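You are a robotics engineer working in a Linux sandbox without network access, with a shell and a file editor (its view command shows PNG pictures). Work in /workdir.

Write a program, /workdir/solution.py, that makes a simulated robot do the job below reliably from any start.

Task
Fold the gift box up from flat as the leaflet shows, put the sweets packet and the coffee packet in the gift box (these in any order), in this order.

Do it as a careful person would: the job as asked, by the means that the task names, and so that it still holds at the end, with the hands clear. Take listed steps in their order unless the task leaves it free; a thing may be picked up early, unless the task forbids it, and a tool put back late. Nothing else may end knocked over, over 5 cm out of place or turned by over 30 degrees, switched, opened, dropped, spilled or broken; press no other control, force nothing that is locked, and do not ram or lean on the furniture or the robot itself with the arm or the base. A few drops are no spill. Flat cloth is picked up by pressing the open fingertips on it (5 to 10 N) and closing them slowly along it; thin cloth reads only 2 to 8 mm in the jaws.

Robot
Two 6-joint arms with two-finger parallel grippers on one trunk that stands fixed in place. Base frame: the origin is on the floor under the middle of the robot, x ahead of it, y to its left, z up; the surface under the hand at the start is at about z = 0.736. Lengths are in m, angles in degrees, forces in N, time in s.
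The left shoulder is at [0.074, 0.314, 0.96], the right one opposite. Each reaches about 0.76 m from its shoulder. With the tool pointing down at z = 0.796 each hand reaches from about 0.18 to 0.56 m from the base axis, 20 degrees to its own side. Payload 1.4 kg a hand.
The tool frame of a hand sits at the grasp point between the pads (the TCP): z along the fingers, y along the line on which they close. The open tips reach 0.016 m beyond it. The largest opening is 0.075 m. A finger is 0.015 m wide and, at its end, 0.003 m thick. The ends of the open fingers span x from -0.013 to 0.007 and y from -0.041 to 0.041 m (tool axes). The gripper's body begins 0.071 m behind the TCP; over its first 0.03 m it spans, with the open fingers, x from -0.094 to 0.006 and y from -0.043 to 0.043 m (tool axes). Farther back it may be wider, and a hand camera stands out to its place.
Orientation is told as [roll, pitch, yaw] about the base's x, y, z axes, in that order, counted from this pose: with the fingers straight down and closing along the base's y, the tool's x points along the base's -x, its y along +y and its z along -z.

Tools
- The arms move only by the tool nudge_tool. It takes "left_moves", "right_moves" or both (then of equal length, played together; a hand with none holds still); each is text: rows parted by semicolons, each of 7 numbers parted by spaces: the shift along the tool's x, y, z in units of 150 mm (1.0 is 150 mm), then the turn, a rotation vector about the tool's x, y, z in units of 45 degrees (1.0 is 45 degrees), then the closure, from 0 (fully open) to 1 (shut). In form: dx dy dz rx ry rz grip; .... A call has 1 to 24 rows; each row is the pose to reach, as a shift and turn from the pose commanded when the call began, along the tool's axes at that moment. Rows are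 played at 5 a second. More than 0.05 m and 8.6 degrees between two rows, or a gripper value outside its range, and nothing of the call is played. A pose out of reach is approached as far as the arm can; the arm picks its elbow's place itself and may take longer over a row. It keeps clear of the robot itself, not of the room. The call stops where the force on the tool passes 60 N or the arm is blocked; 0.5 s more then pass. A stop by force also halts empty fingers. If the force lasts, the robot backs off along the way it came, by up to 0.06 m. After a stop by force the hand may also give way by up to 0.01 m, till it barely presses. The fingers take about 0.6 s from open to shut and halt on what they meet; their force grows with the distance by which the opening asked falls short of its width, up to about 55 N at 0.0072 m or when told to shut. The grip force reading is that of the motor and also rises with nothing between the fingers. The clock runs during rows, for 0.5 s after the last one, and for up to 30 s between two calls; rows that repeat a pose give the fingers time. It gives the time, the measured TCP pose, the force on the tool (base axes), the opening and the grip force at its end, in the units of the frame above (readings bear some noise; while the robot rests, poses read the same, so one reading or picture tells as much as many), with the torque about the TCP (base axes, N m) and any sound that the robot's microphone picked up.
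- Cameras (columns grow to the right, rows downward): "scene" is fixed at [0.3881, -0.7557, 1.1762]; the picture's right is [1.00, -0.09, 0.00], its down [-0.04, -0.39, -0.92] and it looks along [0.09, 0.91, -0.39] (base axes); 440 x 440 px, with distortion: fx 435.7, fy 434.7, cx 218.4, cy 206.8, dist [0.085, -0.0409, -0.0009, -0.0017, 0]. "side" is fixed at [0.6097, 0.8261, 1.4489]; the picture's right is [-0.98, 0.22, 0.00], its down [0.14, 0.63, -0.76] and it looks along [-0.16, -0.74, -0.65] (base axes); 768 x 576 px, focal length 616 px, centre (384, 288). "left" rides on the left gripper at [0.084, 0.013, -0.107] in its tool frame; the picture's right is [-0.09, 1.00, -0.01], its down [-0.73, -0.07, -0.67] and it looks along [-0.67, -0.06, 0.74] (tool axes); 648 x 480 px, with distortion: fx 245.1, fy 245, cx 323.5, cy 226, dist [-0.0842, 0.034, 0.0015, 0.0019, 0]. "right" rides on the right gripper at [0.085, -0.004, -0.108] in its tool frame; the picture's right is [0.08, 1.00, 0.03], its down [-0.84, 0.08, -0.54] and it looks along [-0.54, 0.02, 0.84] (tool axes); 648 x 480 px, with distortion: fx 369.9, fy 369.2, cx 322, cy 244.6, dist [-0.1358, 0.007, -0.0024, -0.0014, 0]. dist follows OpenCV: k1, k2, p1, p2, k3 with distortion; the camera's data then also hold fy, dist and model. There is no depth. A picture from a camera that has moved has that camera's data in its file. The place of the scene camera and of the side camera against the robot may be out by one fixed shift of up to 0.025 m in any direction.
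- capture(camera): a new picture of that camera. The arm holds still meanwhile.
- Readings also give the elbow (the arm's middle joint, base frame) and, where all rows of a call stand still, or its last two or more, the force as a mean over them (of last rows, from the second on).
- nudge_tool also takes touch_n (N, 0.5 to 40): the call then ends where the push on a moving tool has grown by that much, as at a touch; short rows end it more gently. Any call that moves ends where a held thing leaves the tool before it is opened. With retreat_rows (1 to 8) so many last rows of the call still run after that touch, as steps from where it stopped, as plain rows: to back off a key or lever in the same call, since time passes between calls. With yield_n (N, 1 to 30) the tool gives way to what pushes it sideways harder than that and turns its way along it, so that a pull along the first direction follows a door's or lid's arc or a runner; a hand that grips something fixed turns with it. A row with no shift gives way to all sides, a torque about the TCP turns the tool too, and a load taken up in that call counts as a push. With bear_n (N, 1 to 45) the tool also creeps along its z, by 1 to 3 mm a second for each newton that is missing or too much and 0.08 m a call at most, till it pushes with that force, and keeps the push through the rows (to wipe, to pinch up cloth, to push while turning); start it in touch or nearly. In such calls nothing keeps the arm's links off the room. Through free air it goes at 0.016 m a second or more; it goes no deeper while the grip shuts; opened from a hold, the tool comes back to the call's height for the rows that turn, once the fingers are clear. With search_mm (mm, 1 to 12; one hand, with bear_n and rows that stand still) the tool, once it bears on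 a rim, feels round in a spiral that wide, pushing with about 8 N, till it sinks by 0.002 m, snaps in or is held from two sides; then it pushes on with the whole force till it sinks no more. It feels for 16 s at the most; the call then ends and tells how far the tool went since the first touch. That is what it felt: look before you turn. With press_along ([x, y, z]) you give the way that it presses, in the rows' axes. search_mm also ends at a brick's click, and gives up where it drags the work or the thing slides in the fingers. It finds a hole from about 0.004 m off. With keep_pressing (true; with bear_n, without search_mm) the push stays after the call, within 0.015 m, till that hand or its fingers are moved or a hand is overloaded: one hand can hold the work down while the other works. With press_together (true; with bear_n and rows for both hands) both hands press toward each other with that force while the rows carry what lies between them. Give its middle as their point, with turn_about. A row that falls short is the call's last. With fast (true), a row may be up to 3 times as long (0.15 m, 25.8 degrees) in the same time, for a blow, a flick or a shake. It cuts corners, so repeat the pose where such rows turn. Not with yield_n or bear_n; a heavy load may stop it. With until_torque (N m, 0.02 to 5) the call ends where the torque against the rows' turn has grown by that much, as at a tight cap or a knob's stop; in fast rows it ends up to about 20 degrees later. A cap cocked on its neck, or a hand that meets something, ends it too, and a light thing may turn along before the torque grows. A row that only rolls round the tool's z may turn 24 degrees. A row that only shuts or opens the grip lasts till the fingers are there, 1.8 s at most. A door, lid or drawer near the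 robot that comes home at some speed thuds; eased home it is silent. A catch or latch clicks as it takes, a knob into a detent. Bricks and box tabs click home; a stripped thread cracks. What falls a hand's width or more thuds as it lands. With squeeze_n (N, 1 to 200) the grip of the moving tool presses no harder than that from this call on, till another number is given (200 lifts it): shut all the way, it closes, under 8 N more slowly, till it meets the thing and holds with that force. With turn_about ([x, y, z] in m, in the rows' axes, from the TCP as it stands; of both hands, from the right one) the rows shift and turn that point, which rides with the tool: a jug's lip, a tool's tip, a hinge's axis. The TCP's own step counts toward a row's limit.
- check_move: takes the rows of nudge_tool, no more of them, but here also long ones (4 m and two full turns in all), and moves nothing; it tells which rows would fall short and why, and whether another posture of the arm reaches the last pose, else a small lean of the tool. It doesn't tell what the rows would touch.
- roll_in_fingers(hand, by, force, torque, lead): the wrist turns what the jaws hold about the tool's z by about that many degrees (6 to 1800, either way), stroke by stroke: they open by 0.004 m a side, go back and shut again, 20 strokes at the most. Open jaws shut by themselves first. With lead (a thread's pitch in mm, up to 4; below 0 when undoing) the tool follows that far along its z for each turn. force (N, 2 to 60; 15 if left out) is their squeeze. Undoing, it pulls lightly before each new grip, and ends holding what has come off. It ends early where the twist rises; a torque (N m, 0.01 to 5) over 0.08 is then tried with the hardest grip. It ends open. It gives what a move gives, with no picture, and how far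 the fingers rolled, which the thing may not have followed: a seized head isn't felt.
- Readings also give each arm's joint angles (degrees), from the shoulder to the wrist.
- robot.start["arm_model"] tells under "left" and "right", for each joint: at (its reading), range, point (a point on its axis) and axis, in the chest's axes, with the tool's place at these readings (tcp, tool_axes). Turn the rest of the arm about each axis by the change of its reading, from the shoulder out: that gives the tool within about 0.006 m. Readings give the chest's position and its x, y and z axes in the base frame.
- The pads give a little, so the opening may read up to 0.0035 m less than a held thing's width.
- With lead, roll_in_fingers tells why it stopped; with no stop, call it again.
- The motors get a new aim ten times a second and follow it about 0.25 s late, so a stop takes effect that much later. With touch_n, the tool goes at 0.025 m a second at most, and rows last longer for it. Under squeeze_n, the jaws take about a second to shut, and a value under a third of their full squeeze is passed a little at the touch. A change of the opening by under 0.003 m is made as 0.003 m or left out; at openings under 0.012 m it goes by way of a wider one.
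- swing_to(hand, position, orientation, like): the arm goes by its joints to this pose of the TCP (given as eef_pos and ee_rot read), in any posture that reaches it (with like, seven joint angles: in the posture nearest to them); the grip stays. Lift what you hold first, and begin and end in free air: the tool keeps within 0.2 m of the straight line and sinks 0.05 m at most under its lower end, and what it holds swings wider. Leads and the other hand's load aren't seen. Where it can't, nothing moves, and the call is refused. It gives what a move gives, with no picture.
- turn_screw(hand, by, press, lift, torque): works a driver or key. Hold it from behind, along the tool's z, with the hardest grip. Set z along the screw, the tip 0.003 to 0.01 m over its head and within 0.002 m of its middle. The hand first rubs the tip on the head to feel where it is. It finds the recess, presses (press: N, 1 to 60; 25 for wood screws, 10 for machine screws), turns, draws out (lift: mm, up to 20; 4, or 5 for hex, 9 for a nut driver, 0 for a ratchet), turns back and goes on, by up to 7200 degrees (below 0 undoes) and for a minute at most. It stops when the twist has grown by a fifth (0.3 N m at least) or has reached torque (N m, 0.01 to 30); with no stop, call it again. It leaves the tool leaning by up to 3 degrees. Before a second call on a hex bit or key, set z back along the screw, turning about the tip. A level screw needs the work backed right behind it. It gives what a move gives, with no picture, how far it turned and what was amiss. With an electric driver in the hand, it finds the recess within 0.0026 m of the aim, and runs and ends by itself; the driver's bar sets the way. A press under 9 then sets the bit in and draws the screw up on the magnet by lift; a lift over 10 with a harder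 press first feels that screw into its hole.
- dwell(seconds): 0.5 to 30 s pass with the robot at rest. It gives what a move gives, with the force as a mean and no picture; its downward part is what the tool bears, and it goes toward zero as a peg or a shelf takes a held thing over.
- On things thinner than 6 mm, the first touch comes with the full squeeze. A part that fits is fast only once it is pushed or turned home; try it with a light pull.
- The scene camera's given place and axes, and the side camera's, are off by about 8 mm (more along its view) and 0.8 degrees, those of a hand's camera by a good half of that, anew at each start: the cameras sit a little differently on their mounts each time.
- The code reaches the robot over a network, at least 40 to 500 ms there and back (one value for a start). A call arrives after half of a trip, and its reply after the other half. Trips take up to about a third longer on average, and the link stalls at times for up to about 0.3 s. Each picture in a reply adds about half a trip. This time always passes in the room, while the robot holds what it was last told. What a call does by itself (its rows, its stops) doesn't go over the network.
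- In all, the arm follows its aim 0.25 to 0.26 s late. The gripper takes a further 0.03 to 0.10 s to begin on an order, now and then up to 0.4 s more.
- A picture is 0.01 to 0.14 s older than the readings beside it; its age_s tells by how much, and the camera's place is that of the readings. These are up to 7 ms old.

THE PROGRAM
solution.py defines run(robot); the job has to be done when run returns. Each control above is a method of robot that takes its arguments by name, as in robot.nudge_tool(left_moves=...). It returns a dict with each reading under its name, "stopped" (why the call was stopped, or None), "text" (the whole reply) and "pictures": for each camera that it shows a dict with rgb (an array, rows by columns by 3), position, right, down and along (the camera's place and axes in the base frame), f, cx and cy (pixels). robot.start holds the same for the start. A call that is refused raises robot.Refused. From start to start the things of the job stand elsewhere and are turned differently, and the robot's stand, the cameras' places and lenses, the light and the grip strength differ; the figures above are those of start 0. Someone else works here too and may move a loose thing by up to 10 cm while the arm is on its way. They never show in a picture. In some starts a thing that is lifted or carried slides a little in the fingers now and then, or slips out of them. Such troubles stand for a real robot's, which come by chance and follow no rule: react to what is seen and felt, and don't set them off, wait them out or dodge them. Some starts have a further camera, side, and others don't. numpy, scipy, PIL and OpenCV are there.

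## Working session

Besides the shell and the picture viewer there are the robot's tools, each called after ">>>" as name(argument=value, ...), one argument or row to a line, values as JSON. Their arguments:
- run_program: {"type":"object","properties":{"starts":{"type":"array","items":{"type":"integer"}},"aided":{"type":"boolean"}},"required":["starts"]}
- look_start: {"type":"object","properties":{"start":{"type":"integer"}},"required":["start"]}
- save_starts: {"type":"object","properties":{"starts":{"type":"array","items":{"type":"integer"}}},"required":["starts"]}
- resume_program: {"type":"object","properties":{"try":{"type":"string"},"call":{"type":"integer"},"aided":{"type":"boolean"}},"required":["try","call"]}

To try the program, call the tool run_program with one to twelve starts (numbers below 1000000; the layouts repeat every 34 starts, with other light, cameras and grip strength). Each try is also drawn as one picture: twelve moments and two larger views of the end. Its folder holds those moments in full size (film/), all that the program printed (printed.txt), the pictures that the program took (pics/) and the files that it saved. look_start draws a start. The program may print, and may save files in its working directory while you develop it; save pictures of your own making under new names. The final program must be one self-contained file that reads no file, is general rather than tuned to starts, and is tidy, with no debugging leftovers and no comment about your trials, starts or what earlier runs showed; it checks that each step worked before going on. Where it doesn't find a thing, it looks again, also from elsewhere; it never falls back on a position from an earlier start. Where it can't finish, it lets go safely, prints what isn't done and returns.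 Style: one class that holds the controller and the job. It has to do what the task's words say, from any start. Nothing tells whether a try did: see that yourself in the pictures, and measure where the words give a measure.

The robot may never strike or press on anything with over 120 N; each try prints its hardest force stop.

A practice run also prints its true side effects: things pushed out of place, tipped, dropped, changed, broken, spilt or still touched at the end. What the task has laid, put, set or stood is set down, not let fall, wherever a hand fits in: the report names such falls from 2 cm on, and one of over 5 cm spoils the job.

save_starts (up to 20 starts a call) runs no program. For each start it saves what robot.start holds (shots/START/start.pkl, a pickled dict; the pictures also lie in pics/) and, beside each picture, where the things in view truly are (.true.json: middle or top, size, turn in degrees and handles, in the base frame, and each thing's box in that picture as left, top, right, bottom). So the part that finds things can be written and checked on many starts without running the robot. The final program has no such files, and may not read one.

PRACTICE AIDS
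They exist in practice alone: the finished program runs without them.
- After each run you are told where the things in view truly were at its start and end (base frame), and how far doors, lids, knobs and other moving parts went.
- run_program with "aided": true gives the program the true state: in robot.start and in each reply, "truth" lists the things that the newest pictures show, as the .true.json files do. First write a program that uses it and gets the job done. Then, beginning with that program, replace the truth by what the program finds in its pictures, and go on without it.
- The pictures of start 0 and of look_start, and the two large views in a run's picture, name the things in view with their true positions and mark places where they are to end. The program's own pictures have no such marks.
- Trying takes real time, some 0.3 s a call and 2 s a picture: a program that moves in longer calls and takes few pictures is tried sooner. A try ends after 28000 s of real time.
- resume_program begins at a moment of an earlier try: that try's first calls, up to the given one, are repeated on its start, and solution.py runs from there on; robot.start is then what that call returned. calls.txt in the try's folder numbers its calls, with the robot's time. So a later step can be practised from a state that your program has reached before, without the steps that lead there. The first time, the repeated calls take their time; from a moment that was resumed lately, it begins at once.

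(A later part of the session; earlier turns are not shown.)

```bash
cd /workdir && cat src/a_base.py src/f_job.py
```

```text
"""Folds the flat gift box up and puts the sweets packet and the coffee packet into it.

Lengths are in mm, angles in degrees and forces in N. The box frame lies on the table under the
middle of the box's floor: x runs across the box away from the robot, y along it to the left.
A side (of the box, and the hand that works there) is LEFT or RIGHT, a long wall is NEAR or FAR.
"""
import re
from itertools import product
from types import SimpleNamespace

import cv2
import numpy as np
from scipy.spatial.transform import Rotation

LEFT, RIGHT = SIDES = 1, -1
NEAR, FAR = WALLS = -1, 1
SIDE_NAME = {LEFT: "left", RIGHT: "right"}
WALL_NAME = {NEAR: "near", FAR: "far"}
X, Y, Z = np.eye(3)
RAD = np.pi / 180

# The arms: what each joint yields to a load, and how far it trails its aim by friction.
MOVING_JOINTS = [0, 1, 3, 4, 5, 6]
STIFFNESS = np.array([80, 80, 80, 20, 10, 10]) * 1000 * RAD ** 2
TRAIL_UP = np.array([0.42, 1.0, 0.95, 1.3, 1.22, 1.0])
TRAIL_DOWN = -np.array([0.42, 1.65, 1.05, 1.5, 1.25, 1.1])
LARGEST_LEAD = 165, 32
FOREARM_OFFSET = 60
OPEN, JAW_STRIDE = 75, 3
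TIP = 16 * Z
TIP_CORNERS = np.array([(5.5, -39.5, 14.5), (5.5, 39.5, 14.5)])
TABLE_HEIGHT = 736

# The blank: where its creases lie, and how far its flaps reach.
CARD = 3
WALL_CREASE, WALL_HEIGHT = 66.5, 58.5
EAR_CREASE = 104.8
END_CREASE, END_HEIGHT, END_TOP = 108.3, 58, 6.7

# Ways to pry a flat wall up, taken in turn after each slip: how far outside its edge the finger lands,
# how far the hand tilts toward that finger, and the effort, from 0 for ordinary card to 1 for stiff, slippery card.
PRIES = (6, 2.2, 0), (9, 1.7, 0.3), (6, 1.5, 1), (9, 0.8, 1), (6, 2.8, 0.6), (8, 1.2, 0.9)

# The packets: their sizes, how hard they are held, and how much higher up when they stand on end.
PACKETS = {"sweets": (95, 50, 30), "coffee": (86, 48, 34)}
LIGHT_GRIP, FIRMER_GRIP = 3.8, 4.5
UPRIGHT_GRIP = 55


def sin(angle):
    return np.sin(angle * RAD)


def cos(angle):
    return np.cos(angle * RAD)


def tan(angle):
    return np.tan(angle * RAD)


def length(vectors):
    return np.linalg.norm(vectors, axis=-1)


def unit(vectors):
    return vectors / (length(vectors)[..., None] + 1e-12)


def rot(vector):
    """The matrix of a turn about a vector, by as many degrees as it is long."""
    return cv2.Rodrigues(np.asarray(vector, float) * RAD)[0]


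def rot_vector(turn):
    return Rotation.from_matrix(turn).as_rotvec(degrees=True)


def pose(place, turn=np.eye(3)):
    frame = np.eye(4)
    frame[:3, :3], frame[:3, 3] = turn, place
    return frame


def pose_from_axes(metres, axes):
    left, _, right = np.linalg.svd(np.transpose(axes))
    return pose(np.multiply(metres, 1000), left @ right)


def inverse(frame):
    return pose(-frame[:3, :3].T @ frame[:3, 3], frame[:3, :3].T)


def carry(frame, points):
    return np.asarray(points) @ frame[:3, :3].T + frame[:3, 3]


def hinged(point, vector):
    """The motion of a turn about a line through a point."""
    turn = rot(vector)
    return pose(point - turn @ point, turn)


def difference(first, second):
    """Shift and turn from one pose to another, in the axes of the first."""
    change = inverse(first) @ second
    return change[:3, 3], rot_vector(change[:3, :3])


def between(first, second, share):
    shift, turn = difference(first, second)
    return first @ pose(shift * share, rot(turn * share))


def slide_twists(axes):
    return np.hstack([axes, np.zeros_like(axes)])


def turn_twists(points, axes):
    return np.hstack([np.cross(points, axes), axes]) * RAD


def wrenches(points, forces):
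    """Forces at points, in the form whose product with a twist is the work done along it."""
    return np.hstack([forces, np.cross(points, forces)])


def facing(yaw, pitch=0):
    """A tool orientation: fingers down, then pitched away from the hand's camera."""
    return rot(yaw * Z) @ rot(-pitch * Y) @ np.diag([-1.0, 1, -1])


def across(side, pitch=20):
    """The orientation in which a hand's jaws close across the box, its camera on its own side."""
    return facing(-side * 90, pitch)


def fingertip(finger, opening):
    return TIP + finger * opening / 2 * Y


def key(place, turn, opening=None, force=(0, 0, 0), point=TIP):
    """A way point: a point of the tool at a place, where it pushes with a force."""
    return SimpleNamespace(pose=pose(place - turn @ point, turn), opening=opening,
                           force=np.array(force, float), point=point)


def changed(original, **changes):
    return SimpleNamespace(**{**vars(original), **changes})


def raised(way_point, height, **changes):
    """A way point moved straight up, without its push."""
    return changed(way_point, pose=pose(height * Z) @ way_point.pose, force=0 * Z, **changes)


def packet_points(name, upright=False, count=2):
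    """A lattice of points from corner to corner of a packet that lies flat, or stands on its end."""
    lattice = np.array(list(product(*np.linspace((-0.5, -0.5, 0), (0.5, 0.5, 1), count).T)))
    return lattice * (PACKETS[name][::-1] if upright else PACKETS[name])


def blank_panels():
    """The panels of the flat blank, each with its outline and the crease to its parent."""
    panels = {}

    def add(name, parent, point, axis, outline, mirror):
        corners = cv2.convexHull(np.float32(outline) * np.float32(mirror))[:, 0]
        panels[name] = SimpleNamespace(
            parent=parent, point=point + CARD / 2 * Z, axis=axis,
            corners=np.c_[corners, np.full(len(corners), CARD / 2)],
            creases=panels[parent].creases + [name] if parent else [])

    def strip(start, end, half_width, end_half_width):
        return [(-half_width, start), (half_width, start), (end_half_width, end), (-end_half_width, end)]

    add("floor", None, 0 * Z, Z, strip(-END_CREASE, END_CREASE, WALL_CREASE, WALL_CREASE), (1, 1))
    for wall in WALLS:
        outline = list(product((WALL_CREASE, WALL_CREASE + WALL_HEIGHT), (-105.5, 105.5)))
        add(("wall", wall), "floor", wall * WALL_CREASE * X, -wall * Y, outline, (wall, 1))
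        for side in SIDES:
            outline = [(70, 105), (123, 105), (120.5, 144), (107, 168), (70, 168)]
            add(("ear", wall, side), ("wall", wall), side * EAR_CREASE * Y, side * X, outline, (wall, side))
    for side in SIDES:
        parent, start = "floor", END_CREASE
        for part, size, widths in (("outer", END_HEIGHT, (67.5, 67.5)), ("top", END_TOP, (64, 64)),
                                   ("inner", 57.5, (64, 61.5))):
            add((part, side), parent, side * start * Y, side * X, strip(start, start + size, *widths), (1, side))
            parent, start = (part, side), start + size
    return panels


def rim_points(panels, spacing=7):
    """Points along the rims of all panels, with their directions and whether the card is cut there."""
    rows = []
    for index, (name, panel) in enumerate(panels.items()):
        creases = [other for other in panels.values() if other is panel or other.parent == name]
        for start, end in zip(panel.corners, np.roll(panel.corners, -1, axis=0)):
            count = int(length(end - start) / spacing)
            cut = all(length(np.cross((start + end) / 2 - crease.point, crease.axis)) > 2 for crease in creases)
            rows += [(start + (end - start) * (i + 0.5) / count, unit(end - start), index, cut)
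                     for i in range(count)]
    place, along, panel, cut = map(np.array, zip(*rows))
    return SimpleNamespace(place=place, along=along, panel=panel, cut=cut)


def estimate_layout(panels):
    """Where each estimated quantity lies in the state vector, and how uncertain it is at first."""
    spreads = {"box": [100, 100, 30], "table": [8]}
    spreads.update({name: [0.3] for name, panel in panels.items() if panel.parent})
    for side in SIDES:
        spreads["mount", side] = [3.5, 3.5, 6] + [0.45] * 3
        spreads["offsets", side] = [0.8, 0.8, 1.2, 2.2, 2, 2]
        spreads["play", side] = [0.22, 0.18, 0.22, 0.3, 0.3, 0.3]
    for camera in ("scene", "side"):
        spreads["mount", camera] = [16] * 3 + [0.8] * 3
    ends = np.cumsum([len(spread) for spread in spreads.values()])
    slots = {name: np.arange(end - len(spread), end) for (name, spread), end in zip(spreads.items(), ends)}
    return slots, np.concatenate(list(spreads.values()))


PANELS = blank_panels()
CREASES = list(PANELS)[1:]
RIM = rim_points(PANELS)
SLOT, FIRST_SPREAD = estimate_layout(PANELS)


def project(view, camera, points):
    """The pixels of points for a camera frame; points out of the lens's field land far outside."""
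    x, y, depth = np.moveaxis(carry(inverse(camera), points), -1, 0)
    x, y = x / np.maximum(depth, 1), y / np.maximum(depth, 1)
    k1, k2, p1, p2, k3 = view.distortion
    r2 = x * x + y * y
    gain = 1 + k1 * r2 + k2 * r2 ** 2 + k3 * r2 ** 3
    bent = np.stack([x * gain + 2 * p1 * x * y + p2 * (r2 + 2 * x * x),
                     y * gain + 2 * p2 * x * y + p1 * (r2 + 2 * y * y)], axis=-1)
    in_field = (depth > 10) & (r2 < 3.5) & (1 + 3 * k1 * r2 + 5 * k2 * r2 ** 2 > 0.15)
    return np.where(in_field[..., None], view.centre + view.focal * bent, -1000)


def sample(image, pixels):
    """The values of an image on a two-dimensional array of pixels; zero outside it."""
    return cv2.remap(np.asarray(image, np.float32), pixels.astype(np.float32), None, cv2.INTER_LINEAR)


def disc(radius):
    return cv2.getStructuringElement(cv2.MORPH_ELLIPSE, (2 * int(radius) + 1,) * 2)


    # ---------------------------------------------------------------- the job

    def let_go(self):
        """Opens both hands and takes them up and apart, whatever they were doing.

        A carried packet is lowered first, and the hand that holds the box goes last.
        """
        order = sorted(SIDES, key=lambda side: side not in self.free_sides())
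        carrying = self.carried is not None
        self.holder = self.carried = None
        for side in order * 2:
            tool = self.tool(side)
            tip, turn = carry(tool, TIP), tool[:3, :3]
            if carrying and self.squeeze(side) > 1.5:
                tip[2] = self.table() + 9
            opening, missing = min(OPEN, self.width(side) + 24), self.table() + 95 - tip[2]
            above = tip + missing * Z
            if missing > 15:
                try:
                    self.move(side, key(tip, turn), *[key(tip, turn, opening)] * 4, key(above, turn),
                              key(above + 50 * side * Y * (side * tip[1] < 250), turn), step=15, squeeze_n=200)
                except RuntimeError as trouble:
                    print(f"While letting go: {trouble}")
        for side in SIDES:
            self.synchronise(side)
        for crease in filter(lambda name: name[0] in ("wall", "ear") and self.angle(*name) > 20, PANELS):
            self.doubt([crease], [self.angle(*crease)], range(0, 130, 3))

    def achieve(self, goal, done, action, tries=4):
        """Repeats an action until its goal is seen to be reached."""
        for _ in range(tries):
            if done():
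                return
            try:
                action()
            except RuntimeError as trouble:
                print(f"Setback with {goal}: {trouble}")
                self.let_go()
                self.look_round()
        if not done():
            raise RuntimeError(f"{goal} did not succeed")

    def prepare(self):
        self.calibrate()
        self.look_round()
        self.note_table_edge()

    def make_room(self):
        for name in PACKETS:
            self.achieve(f"putting the {name} aside",
                         lambda: self.distance_aside(name, self.station()) >= self.clear_of_work(),
                         lambda: self.put_aside(name, self.pick_up(name)))
        self.look()

    def raise_walls(self):
        """The near wall has to stand by itself: if it leans out, its ears stick up into the way of the ends."""
        self.achieve("raising the long walls", lambda: all(map(self.stands, WALLS)), self.raise_wall, 30)
        upright_enough = iter((84, 84, 82, 80, 78))
        self.achieve("creasing the near wall", lambda: self.angle("wall", NEAR) > next(upright_enough),
                     lambda: self.push_wall_over(NEAR))

    def fold_ears(self, *sides):
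        for wall, side in ((FAR, LEFT), (NEAR, LEFT), (NEAR, RIGHT), (FAR, RIGHT)):
            if side in (sides or SIDES):
                self.achieve(f"folding the {WALL_NAME[wall]} {SIDE_NAME[side]} ear",
                             lambda: self.angle("ear", wall, side) > 72, lambda: self.fold_ear(wall, side))

    def fold_ends(self):
        for side in (RIGHT, LEFT):
            self.clicks = 0
            self.achieve(f"locking the {SIDE_NAME[side]} end", lambda: side in self.locked, lambda: self.lock_end(side))
        self.release()

    def pack_packets(self):
        self.achieve("packing the packets", lambda: len(self.packed) == len(PACKETS),
                     lambda: self.pack(next(name for name in PACKETS if name not in self.packed)), 10)

    def work(self):
        steps = [self.prepare, self.make_room, self.raise_walls, self.fold_ears, self.fold_ends, self.pack_packets]
        try:
            while steps:
                steps[0]()
                steps.pop(0)
            print("The box is folded and both packets are in it.")
        except RuntimeError as trouble:
            self.let_go()
            print(f"Stopped: {trouble}. Not done: " + ", ".join(step.__name__.replace("_", " ") for step in steps))


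def run(robot):
    GiftBoxPacker(robot).work()
```

```bash
cd /workdir && cat src/c_sight.py
```

```text
    # ---------------------------------------------------------------- the estimate

    def table(self):
        return self.state[SLOT["table"]][0]

    def angle(self, *crease):
        return self.state[SLOT[crease]][0]

    def place(self):
        """The x, y and yaw of the box."""
        return self.state[SLOT["box"]]

    def on_table(self, place):
        return pose((place[0], place[1], self.table()), rot(place[2] * Z))

    def assume(self, name, value, spread):
        """Replaces what is known of a quantity."""
        slot = SLOT[name]
        self.state[slot] = value
        self.covariance[slot] = self.covariance[:, slot] = 0
        self.covariance[slot, slot] = np.square(spread)

    def doubt(self, creases, likely, possible):
        """Notes that some creases have been worked on: the next look tries all their possible angles."""
        if not self.is_locked(creases[0]):
            self.doubts[tuple(creases)] = possible
            for crease, angle in zip(creases, likely):
                self.assume(crease, angle, 30)

    def is_locked(self, crease):
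        """The tabs of an end hold its own creases, and those of the long walls."""
        return bool(self.locked) if crease[0] == "wall" else crease[-1] in self.locked

    def note_locked(self, side):
        self.locked.add(side)
        self.doubts = {creases: angles for creases, angles in self.doubts.items() if not self.is_locked(creases[0])}
        for crease in filter(self.is_locked, CREASES):
            self.assume(crease, {"top": 83, "inner": 96}.get(crease[0], 89), 1)

    def panel_frames(self):
        """The frame of each panel, and the twists by which the estimated quantities move it."""
        box = self.on_table(self.place())
        twists = np.zeros((len(self.state), 6))
        twists[SLOT["box"]] = slide_twists(X), slide_twists(Y), turn_twists(box[:3, 3], Z)
        twists[SLOT["table"]] = slide_twists(Z)
        found = {"floor": (box, twists)}
        for name, panel in list(PANELS.items())[1:]:
            frame, twists = found[panel.parent][0], found[panel.parent][1].copy()
            twists[SLOT[name]] = turn_twists(carry(frame, panel.point), frame[:3, :3] @ panel.axis)
            found[name] = frame @ hinged(panel.point, panel.axis * self.angle(*name)), twists
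        return [np.array(part) for part in zip(*found.values())]

    def camera(self, view):
        """The true frame of a view's camera, and the twists by which the estimated quantities move it."""
        frame, twists = view.frame, np.zeros((len(self.state), 6))
        if view.name in SIDES:
            joints = view.joints + self.offsets(view.name) + self.state[SLOT["play", view.name]]
            tool, joint_twists = self.forward(view.name, joints)
            frame = tool @ self.arms[view.name].camera
            twists[SLOT["offsets", view.name]] = twists[SLOT["play", view.name]] = joint_twists
        shift, turn = self.state[SLOT["mount", view.name]].reshape(2, 3)
        frame = frame @ pose(shift, rot(turn))
        axes = frame[:3, :3].T
        twists[SLOT["mount", view.name]] = *slide_twists(axes), *turn_twists(frame[:3, 3], axes)
        return frame, twists

    def update(self, prior, findings, reach):
        """One robust least-squares step from the prior state; gives the covariance that goes with it."""
        slopes, errors, spreads = (np.concatenate([getattr(finding, name) for finding in findings])
                                   for name in ("slopes", "errors", "spreads"))
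        weighted = slopes.T / (spreads ** 2 * (1 + (errors / (reach / 4 + spreads / 4)) ** 2))
        known = np.linalg.inv(self.covariance)
        covariance = np.linalg.inv(known + weighted @ slopes)
        self.state += covariance @ (weighted @ errors - known @ (self.state - prior))
        return (covariance + covariance.T) / 2

    # ---------------------------------------------------------------- pictures

    def capture(self, name):
        camera = SIDE_NAME.get(name, name)
        return self.view(name, self.listen(self.robot.capture(camera=camera))["pictures"][camera])

    def view(self, name, picture):
        """The lens and place of a picture, and maps of its colours relative to the grey of the table."""
        view = SimpleNamespace(
            name=name, tips=None, distortion=picture.get("dist", np.zeros(5)),
            focal=np.array([picture["f"], picture.get("fy", picture["f"])]),
            centre=np.array([picture["cx"], picture["cy"]]),
            frame=pose_from_axes(picture["position"], [picture[axis] for axis in ("right", "down", "along")]))
        if name in SIDES:
            tool = view.frame @ inverse(self.arms[name].camera)
            view.joints = self.backward(name, tool, self.read_joints(name), 0)[0]
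        rgb = cv2.GaussianBlur(np.float32(picture["rgb"]), (0, 0), 0.7)
        if name not in SIDES:
            self.black_out_arms(view, rgb)
        grid = np.array([list(product(range(300, 600, 10), range(-450, 450, 10), [self.table()]))])
        greys = sample(rgb, project(view, self.camera(view)[0], grid))[0]
        greys = greys[(greys[:, 0] < 1.35 * greys[:, 1]) & (greys[:, 1] > 45)]
        if len(greys) > 60:
            self.whites[name] = np.median(greys[greys[:, 1] > 0.6 * np.percentile(greys[:, 1], 80)], axis=0)
        red, green, blue = np.moveaxis(rgb / self.whites.get(name, 150), -1, 0)
        view.light = np.maximum(red, green)
        view.chroma = red - green
        view.tones = np.log(green + 0.15), 4.5 * np.log((red + 0.15) / (blue + 0.15))
        redness = view.chroma / (red + green + 0.12)
        blueness = (blue - green) / (blue + green + 0.12)
        lit = view.light > 0.3

        def evidence(mask):
            return np.float32(np.where(mask, 1, -1 * lit))

        def patches(mask):
            return cv2.morphologyEx(np.uint8(mask), cv2.MORPH_CLOSE, disc(2))

        rosy = (blueness > -2.4 * redness ** 2 - 0.01) & (blueness < 1.4 * redness) & (red > 0.4)
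        washed_out = (red > 1.18) & (redness > 0) & (redness + blueness > 0)
        overexposed = (rgb[..., 0] > 251) & (rgb[..., 2] > rgb[..., 1] + 4) & (blueness > 0.016) & (blueness < 0.08)
        pink = (rosy & (redness > 0.055) | overexposed) & (redness < 0.3)
        maybe_pink = (rosy & (redness > 0.033) | overexposed | washed_out) & (redness < 0.37)
        bottle_green = (redness < -0.015) & (blueness < 0.04) & (redness + blueness < -0.06)
        view.colours = {"box": evidence(redness > 0.29),
                        "sweets": (evidence(patches(pink)) + evidence(patches(maybe_pink))) / 2,
                        "coffee": evidence(patches(bottle_green))}
        around = disc(4 if name in SIDES else 2)
        closed = cv2.morphologyEx(redness, cv2.MORPH_CLOSE, around)
        brighter = cv2.morphologyEx(green, cv2.MORPH_TOPHAT, around) / (green + 0.05)
        view.cuts = np.minimum((closed - redness) / (np.abs(closed) + 0.05), brighter) * (closed > 0.29)
        if name in SIDES and self.table_edge is None:
            view.tips = self.find_fingertips(view)
        return view

    def black_out_arms(self, view, rgb):
        """Darkens the arms' links in a fixed camera's picture, so that they do not pass for table."""
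        camera = self.camera(view)[0]
        for side in SIDES:
            tool, (_, shoulder, elbow, wrist, *_), axes = self.skeleton(side, self.read_joints(side))
            forearm = elbow + FOREARM_OFFSET * np.cross(unit(wrist - elbow), axes[2])
            links = np.linspace((shoulder, forearm, wrist), (elbow, wrist, carry(tool, -80 * Z)), 12)
            for point in np.vstack(links[1:-1]):
                radius = 42 * view.focal[0] / max(100, carry(inverse(camera), point)[2])
                cv2.circle(rgb, np.int32(project(view, camera, point)).tolist(), int(radius), 0, -1)

    def find_fingertips(self, view):
        """The pixels of the two dark, open fingertips in a hand's picture."""
        mount = self.arms[view.name].camera
        size = int(view.focal[0] * 0.14)
        tips = []
        for left, top in np.int32(project(view, mount, TIP_CORNERS) - size):
            window = view.light[max(top, 0):top + 3 * size, max(left, 0):left + 2 * size]
            if window.shape != (3 * size, 2 * size):
                return None
            dark, bright = np.percentile(window[2 * size:], 15), np.percentile(window[:size // 2], 30)
            mask = cv2.morphologyEx(np.uint8(window < (dark + bright) / 2), cv2.MORPH_OPEN, np.ones((3, 3)))
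            count, labels, stats, _ = cv2.connectedComponentsWithStats(mask)
            if count < 2 or bright < dark + 0.25:
                return None
            rows, columns = np.nonzero(labels == 1 + stats[1:, cv2.CC_STAT_AREA].argmax())
            if rows.min() < 3:
                return None
            tips.append((left + columns[rows <= rows.min() + 2].mean(), top + rows.min() - 0.5))
        return np.array(tips)

    @staticmethod
    def point_finding(view, camera, points, pixels, twists, spread):
        """How far some points lie from the pixels at which they were seen."""
        shown = project(view, camera, points)
        slopes = np.stack([project(view, camera, points + axis) - shown for axis in (X, Y, Z)], -1).reshape(-1, 3)
        good = (length(slopes) > 0) & (length(slopes) < 100) & (pixels.ravel() > -1000)
        return SimpleNamespace(slopes=(wrenches(np.repeat(points, 2, axis=0), unit(slopes)) @ twists.T)[good],
                               errors=(pixels - shown).ravel()[good] / length(slopes[good]),
                               spreads=np.full(good.sum(), spread))

    def fingertip_finding(self, view):
        camera, twists = self.camera(view)
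        slot = SLOT["mount", view.name]
        shift, turn = self.state[slot].reshape(2, 3)
        tool = camera @ inverse(self.arms[view.name].camera @ pose(shift, rot(turn)))
        twists[np.setdiff1d(range(len(twists)), slot)] = 0
        return self.point_finding(view, camera, carry(tool, TIP_CORNERS), view.tips, -twists, 1.5)

    def edge_finding(self, view, reach, skipped=()):
        """How far the visible rims of the box lie from the picture's edges.

        Against the table a rim shows as a step out of the red, against other card as the light line
        of its cut edge.
        """
        frames, twists = self.panel_frames()
        camera, camera_twists = self.camera(view)
        eye = camera[:3, 3]
        turns = frames[RIM.panel, :3, :3]
        points = np.einsum("nij,nj->ni", turns, RIM.place) + frames[RIM.panel, :3, 3]
        along, normal, sight = np.einsum("nij,nj->ni", turns, RIM.along), turns[:, :, 2], unit(eye - points)
        front = np.sign(np.sum(normal * sight, axis=1, keepdims=True))
        outward = unit(np.cross(along, sight)) * front
        distance = length(eye - points)
        beside = points + outward * np.maximum(4.5, 3 * distance / view.focal[0])[:, None]
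        backed = np.isfinite(self.first_hit(frames, eye, beside))
        cut_shows = RIM.cut & (np.sum(np.cross(along, normal) * sight, axis=1) > 0.3)
        trusted = np.array([not set(panel.creases) & set(skipped) for panel in PANELS.values()])
        used = (self.first_hit(frames, eye, points) > distance - 2.5) & (cut_shows | ~backed) & trusted[RIM.panel]
        points = points + CARD / 2 * normal * front * ~backed[:, None]

        pixels = project(view, camera, points)
        direction = project(view, camera, points + outward) - pixels
        scale = np.clip(length(direction), 0.1, 5)
        span = int(min(2 * reach * scale.max(), 90)) + 3
        steps = np.arange(-span, span + 1) / 2

        def profile(image, shift=0):
            return sample(image, pixels[:, None] + unit(direction)[:, None] * (steps + shift)[:, None])

        colour = view.colours["box"]
        fall = (profile(view.chroma, -1) - profile(view.chroma, 1)) / (np.abs(profile(view.chroma, -3)) + 0.05)
        fall *= (profile(colour, -3) > 0.5) & (profile(colour, 3) < -0.5)
        share = np.abs(steps) / np.maximum(reach * scale, 1.5)[:, None]
        response = np.where(backed[:, None], profile(view.cuts), fall / 2) * (share <= 1) * (1 - 0.3 * share)
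        found = used & (response.max(axis=1) > 0.1)
        in_sight = (np.abs(profile(colour, -3) * profile(colour, 3)) > 0.2)[:, span]
        missed = used & ~found & in_sight
        slopes = np.einsum("nk,nsk->ns", wrenches(points, outward)[found], twists[RIM.panel[found]] - camera_twists)
        return SimpleNamespace(slopes=slopes, errors=(steps[response.argmax(axis=1)] / scale)[found],
                               spreads=3 * np.hypot(0.6 / scale[found], 0.7),
                               found=found.sum(), missed=np.where(backed, 0.3, 1)[missed].sum())

    @staticmethod
    def first_hit(frames, eye, points):
        """How far rays from an eye toward some points go until they meet a panel."""
        nearest, rays = np.full(len(points), np.inf), unit(points - eye)
        for frame, panel in zip(frames, PANELS.values()):
            start, ways = carry(inverse(frame), eye), rays @ frame[:3, :3]
            distance = (CARD / 2 - start[2]) / (ways[:, 2] + 1e-12)
            inward = np.cross(Z, np.roll(panel.corners, -1, axis=0) - panel.corners)
            inside = ((start + ways * distance[:, None]) @ inward.T >= np.sum(panel.corners * inward, axis=1)).all(1)
            nearest = np.where(inside & (distance > 0), np.minimum(nearest, distance), nearest)
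        return nearest

    def match(self, views, colour, solids, guess, span, turn_span, cell=4):
        """The place near a guess at which a thing best covers its colour, and how well (1 for each view)."""
        extent = length(np.vstack(solids)).max()
        size, shifts = int((extent + 120) / cell), int(span / cell)
        steps = np.arange(-size - shifts, size + shifts + 1) * cell
        grid = np.concatenate(np.meshgrid(guess[0] + steps, guess[1] + steps, self.table()), axis=-1)
        cameras = [self.camera(view)[0] for view in views]
        maps = [sample(view.colours[colour], project(view, camera, grid)) for view, camera in zip(views, cameras)]
        best, best_score = guess, -np.inf
        for yaw in guess[2] + np.linspace(-turn_span, turn_span, 2 * int(turn_span * RAD * extent / cell / 3.5) + 3):
            scores = 0
            for camera, evidence in zip(cameras, maps):
                eye, stencil = camera[:3, 3], np.zeros((2 * size + 1,) * 2, np.float32)
                for solid in solids:
                    rays = carry(self.on_table((*guess[:2], yaw)), solid) - eye
                    shadow = eye + rays * (self.table() - eye[2]) / np.minimum(rays[:, 2:], -20)
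                    corners = np.int32(((shadow[:, :2] - guess[:2]) / cell + size) * 16)
                    cv2.fillConvexPoly(stencil, cv2.convexHull(corners), 1, shift=4)
                stencil = 2 * stencil - cv2.dilate(stencil, disc(extent / 7 / cell))
                scores = scores + cv2.matchTemplate(evidence, stencil / np.abs(stencil).sum(), cv2.TM_CCORR)
            _, score, _, cells = cv2.minMaxLoc(scores)
            if score > best_score:
                best, best_score = np.r_[guess[:2] + (np.array(cells) - shifts) * cell, yaw], score
        return best, best_score

    def match_box(self, views, span, turn_span):
        frames = self.panel_frames()[0]
        solids = [carry(inverse(frames[0]) @ frame, panel.corners) for frame, panel in zip(frames, PANELS.values())]
        return self.match(views, "box", solids, self.place(), span, turn_span)

    def locate_box(self, span=120, turn_span=24, aligning=False):
        """Fits the estimate to the newest views, and tells what share of the box's rims they show.

        While the cameras are still being aligned, each view is first searched by itself.
        """
        for side in SIDES:
            self.assume(("play", side), 0, FIRST_SPREAD[SLOT["play", side]])
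        for crease in CREASES:
            self.covariance[SLOT[crease], SLOT[crease]] += 9 * (self.angle(*crease) > 3 and not self.is_locked(crease))
        self.assume("box", self.match_box(self.views, span, turn_span)[0], (50, 50, 20))
        prior = self.state.copy()

        def refine(reach, skipped=()):
            edges = [self.edge_finding(view, reach, skipped) for view in self.views]
            tips = [self.fingertip_finding(view) for view in self.views if view.tips is not None]
            return self.update(prior, edges + tips, reach)

        def tally(slot=None, angles=None):
            if slot is not None:
                self.state[slot] = angles
            edges = [self.edge_finding(view, 3) for view in self.views]
            return np.sum([(finding.found, finding.missed) for finding in edges], axis=0)

        if aligning:
            self.update(prior, [self.outline_finding(view) for view in self.views], 200)
            for reach in (24, 18, 14):
                refine(reach)
        for reach in (10, 7):
            refine(reach, sum(self.doubts, ()))
        for creases, possible in self.doubts.items():
            slot = np.concatenate([SLOT[crease] for crease in creases])
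            self.state[slot] = prior[slot] = max(possible, key=lambda angles: tally(slot, angles) @ (1, -1))
        self.doubts = {}
        self.covariance = [refine(reach) for reach in (6, 4, 3)][-1]
        found, missed = tally()
        return found / (found + missed + 10)

    def outline_finding(self, view):
        """How far the blank lies from where one view alone shows it."""
        seen, score = self.match_box([view], 100, 10)
        camera, camera_twists = self.camera(view)
        frames, twists = self.panel_frames()
        corners = PANELS["floor"].corners
        return self.point_finding(view, camera, carry(frames[0], corners),
                                  project(view, camera, carry(self.on_table(seen), corners)),
                                  twists[0] - camera_twists, 4 if score > 0.3 else 100)

    def locate_table_edge(self, nearest, farthest):
        """Finds the line along the table across which its colour changes most: how clearly, its x, its slope."""
        xs, ys = np.meshgrid(np.arange(nearest - 4, farthest + 4, 2), np.arange(-500, 500, 8))
        lines = []
        for slope in np.arange(-0.22, 0.22, 0.01):
            grid, scores = np.dstack([xs + slope * ys, ys, np.full(xs.shape, self.table())]), 0
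            for view in self.views:
                pixels = project(view, self.camera(view)[0], grid)
                tones = np.dstack([cv2.medianBlur(sample(tone, pixels), 5) for tone in view.tones])
                table, no_card = sample(view.colours["box"] < 0, pixels), sample(view.colours["box"] < 1, pixels)
                step = np.clip(length(tones[:, 4:] - tones[:, :-4]) - 0.1, 0, 0.3)
                scores = scores + np.mean(step * table[:, 4:] * no_card[:, :-4], axis=0)
            scores = np.convolve(scores, np.ones(3) / 3, "same")
            lines.append((scores.max(), xs[0, 2 + scores.argmax()], slope))
        return max(lines)

    def locate_packet(self, name, views, guess, span, upright=False):
        """Where the views show a packet best, and how well."""
        solids = [packet_points(name, upright)]
        rough = self.match(views, name, solids, np.array(guess, float), span, 90)[0]
        closer = self.match(views, name, solids, rough, 24, 90, cell=2)[0]
        return self.match(views, name, solids, closer, 6, 9, cell=1)
```

```bash
cd /workdir && cat src/d_setup.py
```

```text
    # ---------------------------------------------------------------- looking

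    def free_sides(self):
        return [side for side in SIDES if not self.holder or self.holder[0] != side]

    def lookout(self, side, x, y, turn, distance=200):
        """The way point from which a hand's camera sees a spot of the table beside the fingers."""
        spot, in_view = np.array([x, y, self.table()]), np.array([47 - 0.36 * distance, 0, distance])
        return key(spot, self.leaning(side, turn, [spot], in_view), OPEN, point=in_view)

    def withdraw(self, goals):
        """Takes the hands up and to places in free air, and mends aims that have gone astray."""
        for side in goals:
            if carry(self.aim(side).pose, TIP)[2] < self.table() + 70:
                self.rise(side, 90)
        self.travel(goals)
        for side, goal in goals.items():
            if length(self.lag(side)) > 13:
                self.synchronise(side)
                self.move(side, goal, hold=1)

    def stand_aside(self, side):
        self.withdraw({side: self.lookout(side, 390, side * 260, across(side))})

    def take_views(self, turn=across, ahead=0, apart=110, distance=200):
        """Brings the free hands' cameras to bear on the box and takes pictures with all cameras."""
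        x, y = np.clip(self.place()[:2], (340, -120), (470, 120))
        self.withdraw({side: self.lookout(side, x + ahead, y + side * apart, turn(side), distance)
                       for side in self.free_sides()})
        self.views = [self.capture(name) for name in self.fixed_cameras + self.free_sides()]

    def look(self, **viewpoint):
        """Brings the estimate of the box up to date; failing that, searches more widely from elsewhere."""
        self.take_views(**viewpoint)
        if self.fit_box(0.68):
            return
        for ahead, enough in ((-40, 0.62), (40, 0.5)):
            self.take_views(lambda side: across(side, 10) if self.holder else facing(0, 10), ahead, 150)
            if self.fit_box(enough) if self.holder else self.fit_box(enough, 240, 88):
                return
            for crease in set(CREASES) - set(sum(self.doubts, ())):
                if self.angle(*crease) > 3:
                    self.doubt([crease], [self.angle(*crease)], range(0, 120, 4))
        raise RuntimeError("the box is not to be seen")

    def glance(self):
        """Checks, with the hands where they are, that the box still stands in its place."""
        self.views = [self.capture(name) for name in (*self.fixed_cameras, *SIDES)]
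        self.fit_box(0.55)

    def fit_box(self, enough, *search, **options):
        """Fits the estimate to the newest views, and takes that back if too few rims bear it out."""
        before = self.state.copy(), self.covariance.copy(), self.doubts
        if self.locate_box(*search, **options) > enough:
            if self.holder:
                self.anchor = (self.place() - carry(self.tool(self.holder[0]), TIP))[:2]
            return True
        self.state, self.covariance, self.doubts = before
        return False

    def calibrate(self):
        """Finds the blank, and learns from it how the cameras and the joint readings are off."""
        for side in SIDES:
            self.synchronise(side)
        self.assume("box", (420, 0, 0), (100, 100, 30))
        self.views = [self.view(name, self.robot.start["pictures"][name]) for name in self.fixed_cameras]
        for ahead, apart in ((0, 130), (-60, 200), (60, 200)):
            self.state[SLOT["box"]] = self.match_box(self.views, 260, 90)[0]
            self.take_views(lambda side: facing(0, 10), ahead, apart)
            if self.fit_box(0.55, aligning=True):
                break
        else:
            raise RuntimeError("the flat box is not to be seen")
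        self.look(turn=lambda side: facing(-side * 45, 28), ahead=50, apart=70, distance=130)
        self.look(turn=lambda side: rot(-side * 30 * X) @ facing(0), ahead=-40, apart=110, distance=140)
        self.look(turn=lambda side: facing(-side * 60), apart=130, distance=110)

    def find_packet(self, name, afresh=False):
        """Finds a packet in the newest views, or else by looking over the table, where fewer views will do."""
        lookouts = ((None, None, 0.28), (430, 290, 0.24), (300, 250, 0.2), (520, 200, 0.17), (220, 340, 0.12),
                    (400, 200, 0.12))
        for x, y, enough in lookouts[afresh:]:
            if x:
                turn = facing(0, self.grasp_pitch(x) - 10)
                self.withdraw({side: self.lookout(side, x, side * y, turn) for side in SIDES})
                self.views = [self.capture(camera) for camera in (*self.fixed_cameras, *SIDES)]
            places = [self.locate_packet(name, self.views, (410, side * 300, 0), 305) for side in SIDES]
            place, score = max(places, key=lambda found: found[1])
            on_end, end_score = self.locate_packet(name, self.views, place, 90, True)
            upright = end_score / len(self.views) > max(score / len(self.views) + 0.2, 0.42)
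            if upright or score > enough * len(self.views):
                self.packets[name], self.upright[name] = on_end if upright else place, upright
                return
        raise RuntimeError(f"the {name} packet is not to be seen")

    def seen_in_box(self, name):
        """Tells whether the hands' newest views show the top of a packet inside the folded box."""
        if len(self.locked) < 2:
            return False
        top = packet_points(name)[1::2] + CARD * Z
        place, score = self.match([view for view in self.views if view.name in SIDES], name, [top],
                                  self.place(), 90, 90, cell=2)
        x, y, _ = carry(inverse(self.on_table(self.place())), place)
        self.note(f"inbox {name} {score:.2f} {x:.0f} {y:.0f}", LEFT)
        enough = 0.25 if name in self.packed else 0.38
        if score < enough or abs(x) > WALL_CREASE - 15 or abs(y) > END_CREASE - 20:
            return False
        self.packets[name] = place
        return True

    def cover_in_jaws(self, name, side):
        """How well a hand's camera shows the held packet's colour where it was gripped."""
        view = self.capture(side)
        pixels = project(view, self.carried @ self.arms[side].camera, [packet_points(name, count=9)])
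        return sample(view.colours[name], pixels).mean()

    def look_round(self):
        """Brings the box and both packets up to date."""
        self.look()
        self.packed = set(filter(self.seen_in_box, PACKETS))
        for name in PACKETS:
            if name not in self.packed:
                self.find_packet(name)

    def note_table_edge(self):
        """Where no edge shows, the table reaches almost as near to the robot as the things that lie on it."""
        corners = carry(self.on_table(self.place()), np.vstack([panel.corners for panel in PANELS.values()]))
        resting = np.vstack([corners, *self.packets.values()])
        nearest = np.min(resting[:, 0] + 0.18 * np.abs(resting[:, 1]))
        clearness, x, slope = self.locate_table_edge(230, max(250, nearest + 80))
        self.table_edge = x + 60 * abs(slope) + 3 if clearness > 0.27 else nearest + 30

    # ---------------------------------------------------------------- making room

    def drag(self, side, start, end, press=0):
        """Brings the shut fingertips down at one place and draws them to another."""
        turn = self.leaning(side, facing(-side * 60, 15), [start, start + 55 * Z, end])
        self.withdraw({side: key(end + 80 * Z, turn, 0)})
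        self.move(side, key(start + 55 * Z, turn), free=True)
        self.move(side, key(start, turn), key(start, turn, force=-press * Z), key(end, turn, force=-press * Z),
                  step=10, hold=1)
        self.note("dragged", side)
        self.move(side, key(end - self.lag(side), turn), key(end + 10 * unit(start - end) + 20 * Z, turn))

    def shift_blank(self):
        """Slides the blank toward its station by a press on its middle or, if the fingers slip, by an edge."""
        before = self.place()
        side = LEFT if before[1] > 0 else RIGHT
        self.stand_aside(-side)
        goal = self.station(side * max(60, self.sideways()))
        start, end = (carry(self.on_table(place), CARD * Z) for place in (before, goal))
        self.drag(side, start, end + 30 * unit(end - start), press=10)
        self.state[SLOT["box"][:2]] = (before + goal)[:2] / 2
        self.look()
        if length(self.place() - before) < 15:
            behind = np.copysign(1, (start - end) @ rot(before[2] * Z) @ X)
            stroke = (behind * 85, side * 195, 0), (-behind * 15, side * 185, 0)
            self.stand_aside(-side)
            self.drag(side, *carry(self.on_table(self.place()), stroke), press=6)
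            self.look()

    def station(self, y=0, reserve=70):
        """The place at which the box is worked on: within easy reach, its floor on the table."""
        return np.array([np.clip(self.table_edge + reserve, 390, 380 + reserve), y, 0])

    def sideways(self):
        """The farther out the box has to stay, the nearer it is drawn to the hand that raises a wall."""
        return 50 + 1.7 * (self.station()[0] - 390)

    def clear_of_work(self):
        """How far to the side a packet must keep from the middle to be out of the hands' way."""
        return max(315, 255 + self.sideways())

    def distance_aside(self, name, place):
        """How far a packet's nearest corner lies to the side of a place."""
        corners = packet_points(name, self.upright[name])
        return np.abs(carry(inverse(self.on_table(place)) @ self.on_table(self.packets[name]), corners)[:, 1]).min()

    def put_aside(self, name, side):
        """Sets the held packet down out of the hands' way and within easy reach."""
        start = self.packets[name]
        spot = np.array([max(390, self.table_edge + 130), side * (self.clear_of_work() + 53), 0])
        corner = np.array([spot[0], *start[1:]] if start[0] > spot[0] else [start[0] + 25, spot[1], start[2]])
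        self.bring(name, side, [(start, 10), (corner, 10), (spot, 10)])
        self.set_down(name, side, spot, 0)
        self.look_under_hand(name, side)

    # ---------------------------------------------------------------- the packets

    @staticmethod
    def grasp_pitch(x):
        """Close to the robot's stand, the hand has to lean the other way to keep its camera clear of it."""
        return np.interp(x, (215, 345), (-20, 20))

    def grasp(self, name, side):
        """A way point with the jaws astride a packet, if the hand reaches one; turns its place to match.

        A packet that lies partly under the robot's stand is taken by its outer end.
        """
        place = self.packets[name]
        bearing = np.arctan2(*(place - self.arms[side].points[0])[1::-1]) / RAD
        place[2] = (place[2] - bearing + 90) % 180 - 90 + bearing
        outward = np.clip(218 - place[0], 0, 34) * cos(place[2])
        spot = carry(self.on_table(place), (outward, 0, 9 + self.upright[name] * UPRIGHT_GRIP))
        for pitch in self.grasp_pitch(place[0]) + (0, -10, -20, 10):
            way_point = key(spot, facing(place[2], pitch), OPEN)
            if self.reaches(side, way_point, raised(way_point, 80)):
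                return way_point
        return None

    @staticmethod
    def hovering(grasp, height):
        """A way point over a grasp, far enough out for the hand's camera to see past the robot's stand."""
        return changed(grasp, pose=pose((max(0, 250 - grasp.pose[0, 3]), 0, height)) @ grasp.pose)

    def pull_nearer(self, name, side):
        """Hooks the shut fingers behind a packet and draws it toward the shoulder."""
        place = self.packets[name]
        way = (self.arms[side].points[0] - place) * (1, 1, 0)
        depth = np.abs(rot(-place[2] * Z) @ unit(way)) @ PACKETS[name] / 2
        behind = np.r_[place[:2], self.table() + 14] - unit(way) * (depth + 18)
        self.drag(side, behind, behind + unit(way) * (length(way) - 420))

    def look_under_hand(self, name, side):
        """Finds a packet anew with the camera of the hand over it; tells how far it was from its place."""
        self.state[SLOT["play", side]] = 0
        before = self.packets[name]
        self.packets[name], score = self.locate_packet(name, [self.capture(side)], before, 40, self.upright[name])
        if score < 0.28:
            self.find_packet(name, afresh=True)
            return np.inf
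        return length((self.packets[name] - before)[:2])

    def close_gently(self, name, side):
        """Shuts the jaws on a packet until they hold it firmly enough, or it begins to give.

        Even a small order moves them by a whole stride, which can crush a light carton. So they
        feel their way: they open again after each such stride, and end a millimetre narrower each time.
        """
        narrowest, reopening, stride, touch = 1.12 * PACKETS[name][1], 2 * JAW_STRIDE - 1, JAW_STRIDE, 0
        for _ in range(300):
            before = self.width(side)
            if before < narrowest + 1.5 or abs(stride) < 0.2:
                change = max(JAW_STRIDE, round(narrowest + reopening - before))
            else:
                change = -np.clip(before - narrowest - 0.9, 1.1, JAW_STRIDE)
            if all(self.creep_jaws(side, before + change) > (1 if touch else 2) for _ in range(2)):
                touch = max(touch, self.width(side))
                if self.squeeze(side) > self.firmness[name] or self.width(side) < touch - 1.2:
                    return
            elif self.width(side) < touch - 1.2:
                touch = 0
            self.note("stride", side)
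            narrowest, stride = min(narrowest, self.width(side)), before - self.width(side)
            if change < -1.9:
                reopening = JAW_STRIDE if stride > JAW_STRIDE + 0.5 else 2 * JAW_STRIDE - 1
            if narrowest < 0.8 * min(PACKETS[name]):
                break
        raise RuntimeError(f"the {name} packet is not in the jaws")

    def pick_up(self, name):
        """Takes hold of a packet, and tells with which hand."""
        for looks in range(7):
            side = LEFT if self.packets[name][1] > 0 else RIGHT
            grasp = self.grasp(name, side)
            self.stand_aside(-side)
            if not grasp:
                if looks:
                    self.pull_nearer(name, side)
                self.find_packet(name, afresh=True)
                continue
            self.withdraw({side: self.lookout(side, 400, self.packets[name][1], facing(0, 10))})
            self.travel({side: self.hovering(grasp, 65)})
            if self.look_under_hand(name, side) < 15 and self.grasp(name, side):
                break
        else:
            raise RuntimeError(f"the {name} packet cannot be reached")
        grasp = self.grasp(name, side)
        self.travel({side: raised(grasp, 55)})
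        self.move(side, raised(grasp, 36), free=True)
        self.move(side, raised(grasp, 10), step=8, hold=1)
        self.note('lowered', side)
        if self.lag(side)[2] < -7:
            raise RuntimeError(f"a finger came down on the {name} packet")
        self.move(side, grasp, step=8)
        self.close_gently(name, side)
        self.note("gripped", side)
        self.carried = inverse(self.on_table(self.packets[name])) @ grasp.pose
        if self.upright[name]:
            self.carried[2, 3] -= UPRIGHT_GRIP
            self.lay_flat(name, side, UPRIGHT_GRIP + 12)
            raise RuntimeError(f"the {name} packet had to be laid flat first")
        return side

    def bring(self, name, side, stops, **options):
        """Carries the held packet through places, each at its height over the table."""
        self.move(side, *(self.aim(side, pose=pose(height * Z) @ self.on_table(place) @ self.carried)
                          for place, height in stops), **options)
        self.packets[name] = np.array(stops[-1][0], float)
        self.note("brought", side)
        if self.squeeze(side) < 0.8:
            self.firmness[name] = FIRMER_GRIP
            raise RuntimeError(f"the {name} packet has slipped out")

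    def set_down(self, name, side, place, height):
        """Lowers the held packet and lets go of it; if it has tipped in the jaws, it is first rocked flat."""
        self.bring(name, side, [(place, height - 4)], step=5, hold=1)
        if self.lag(side)[2] < -11:
            along = 14 * rot(place[2] * Z) @ X
            self.bring(name, side, [(place + way * along, height - 4) for way in (1, -1, 1, 0)], step=5, hold=1)
        self.note("set down", side)
        self.carried = None
        self.grip(side, min(OPEN, self.width(side) + 16))
        self.rise(side, 75)
        self.grip(side, OPEN)

    def lay_flat(self, name, side, height):
        """Draws a packet that hangs by one end slantwise down, so that it trails on the table until it lies flat."""
        spot = self.station(side * (self.clear_of_work() + 53))
        self.bring(name, side, [(self.packets[name], height), (spot + 130 * X, height)])
        self.bring(name, side, [(spot, 0)], step=6)
        self.set_down(name, side, spot, 0)

    def side_of_box(self, name):
        return LEFT if carry(inverse(self.on_table(self.place())), self.packets[name])[1] > 0 else RIGHT

    def replace_box(self, side, detour):
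        """Takes the folded box back to its station; a detour to one side pushes away what lies against it there."""
        self.hold(side, NEAR if self.place()[0] > self.station()[0] - 35 else FAR, detour)
        self.release()
        self.look_round()

    def pack(self, name):
        """Lays a packet across the free half of the box, or aside if the hand leans too far to fit in."""
        half = -self.side_of_box(*self.packed) if self.packed else self.side_of_box(name)
        crowded = self.distance_aside(name, self.place()) < END_CREASE + 38
        if crowded or length(self.place() - self.station()) > 60:
            self.replace_box(half, crowded * self.side_of_box(name) * 80)
            return
        side = self.pick_up(name)
        if self.grasp_pitch(self.packets[name][0]) < 10:
            self.put_aside(name, side)
            return

        def along_box(y):
            return np.r_[carry(self.on_table(self.place()), y * Y)[:2], self.place()[2]]

        self.glance()
        beside, clear, gripped = along_box(side * 190), WALL_HEIGHT + 32, self.cover_in_jaws(name, side)
        self.bring(name, side, [(np.r_[beside[0], self.packets[name][1:]], 10), (beside, 10), (beside, clear)])
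        self.note(f"cover {gripped:.2f} {self.cover_in_jaws(name, side):.2f}", side)
        if self.cover_in_jaws(name, side) < gripped - 0.33:
            self.lay_flat(name, side, clear - 10)
            raise RuntimeError(f"the {name} packet has tipped in the jaws")
        self.bring(name, side, [(along_box(half * 45), clear)], free=True)
        self.glance()
        self.bring(name, side, [(along_box(half * 45), clear), (along_box(half * 45), 12)], step=12)
        self.set_down(name, side, along_box(half * 45), CARD)
        self.look_round()
```

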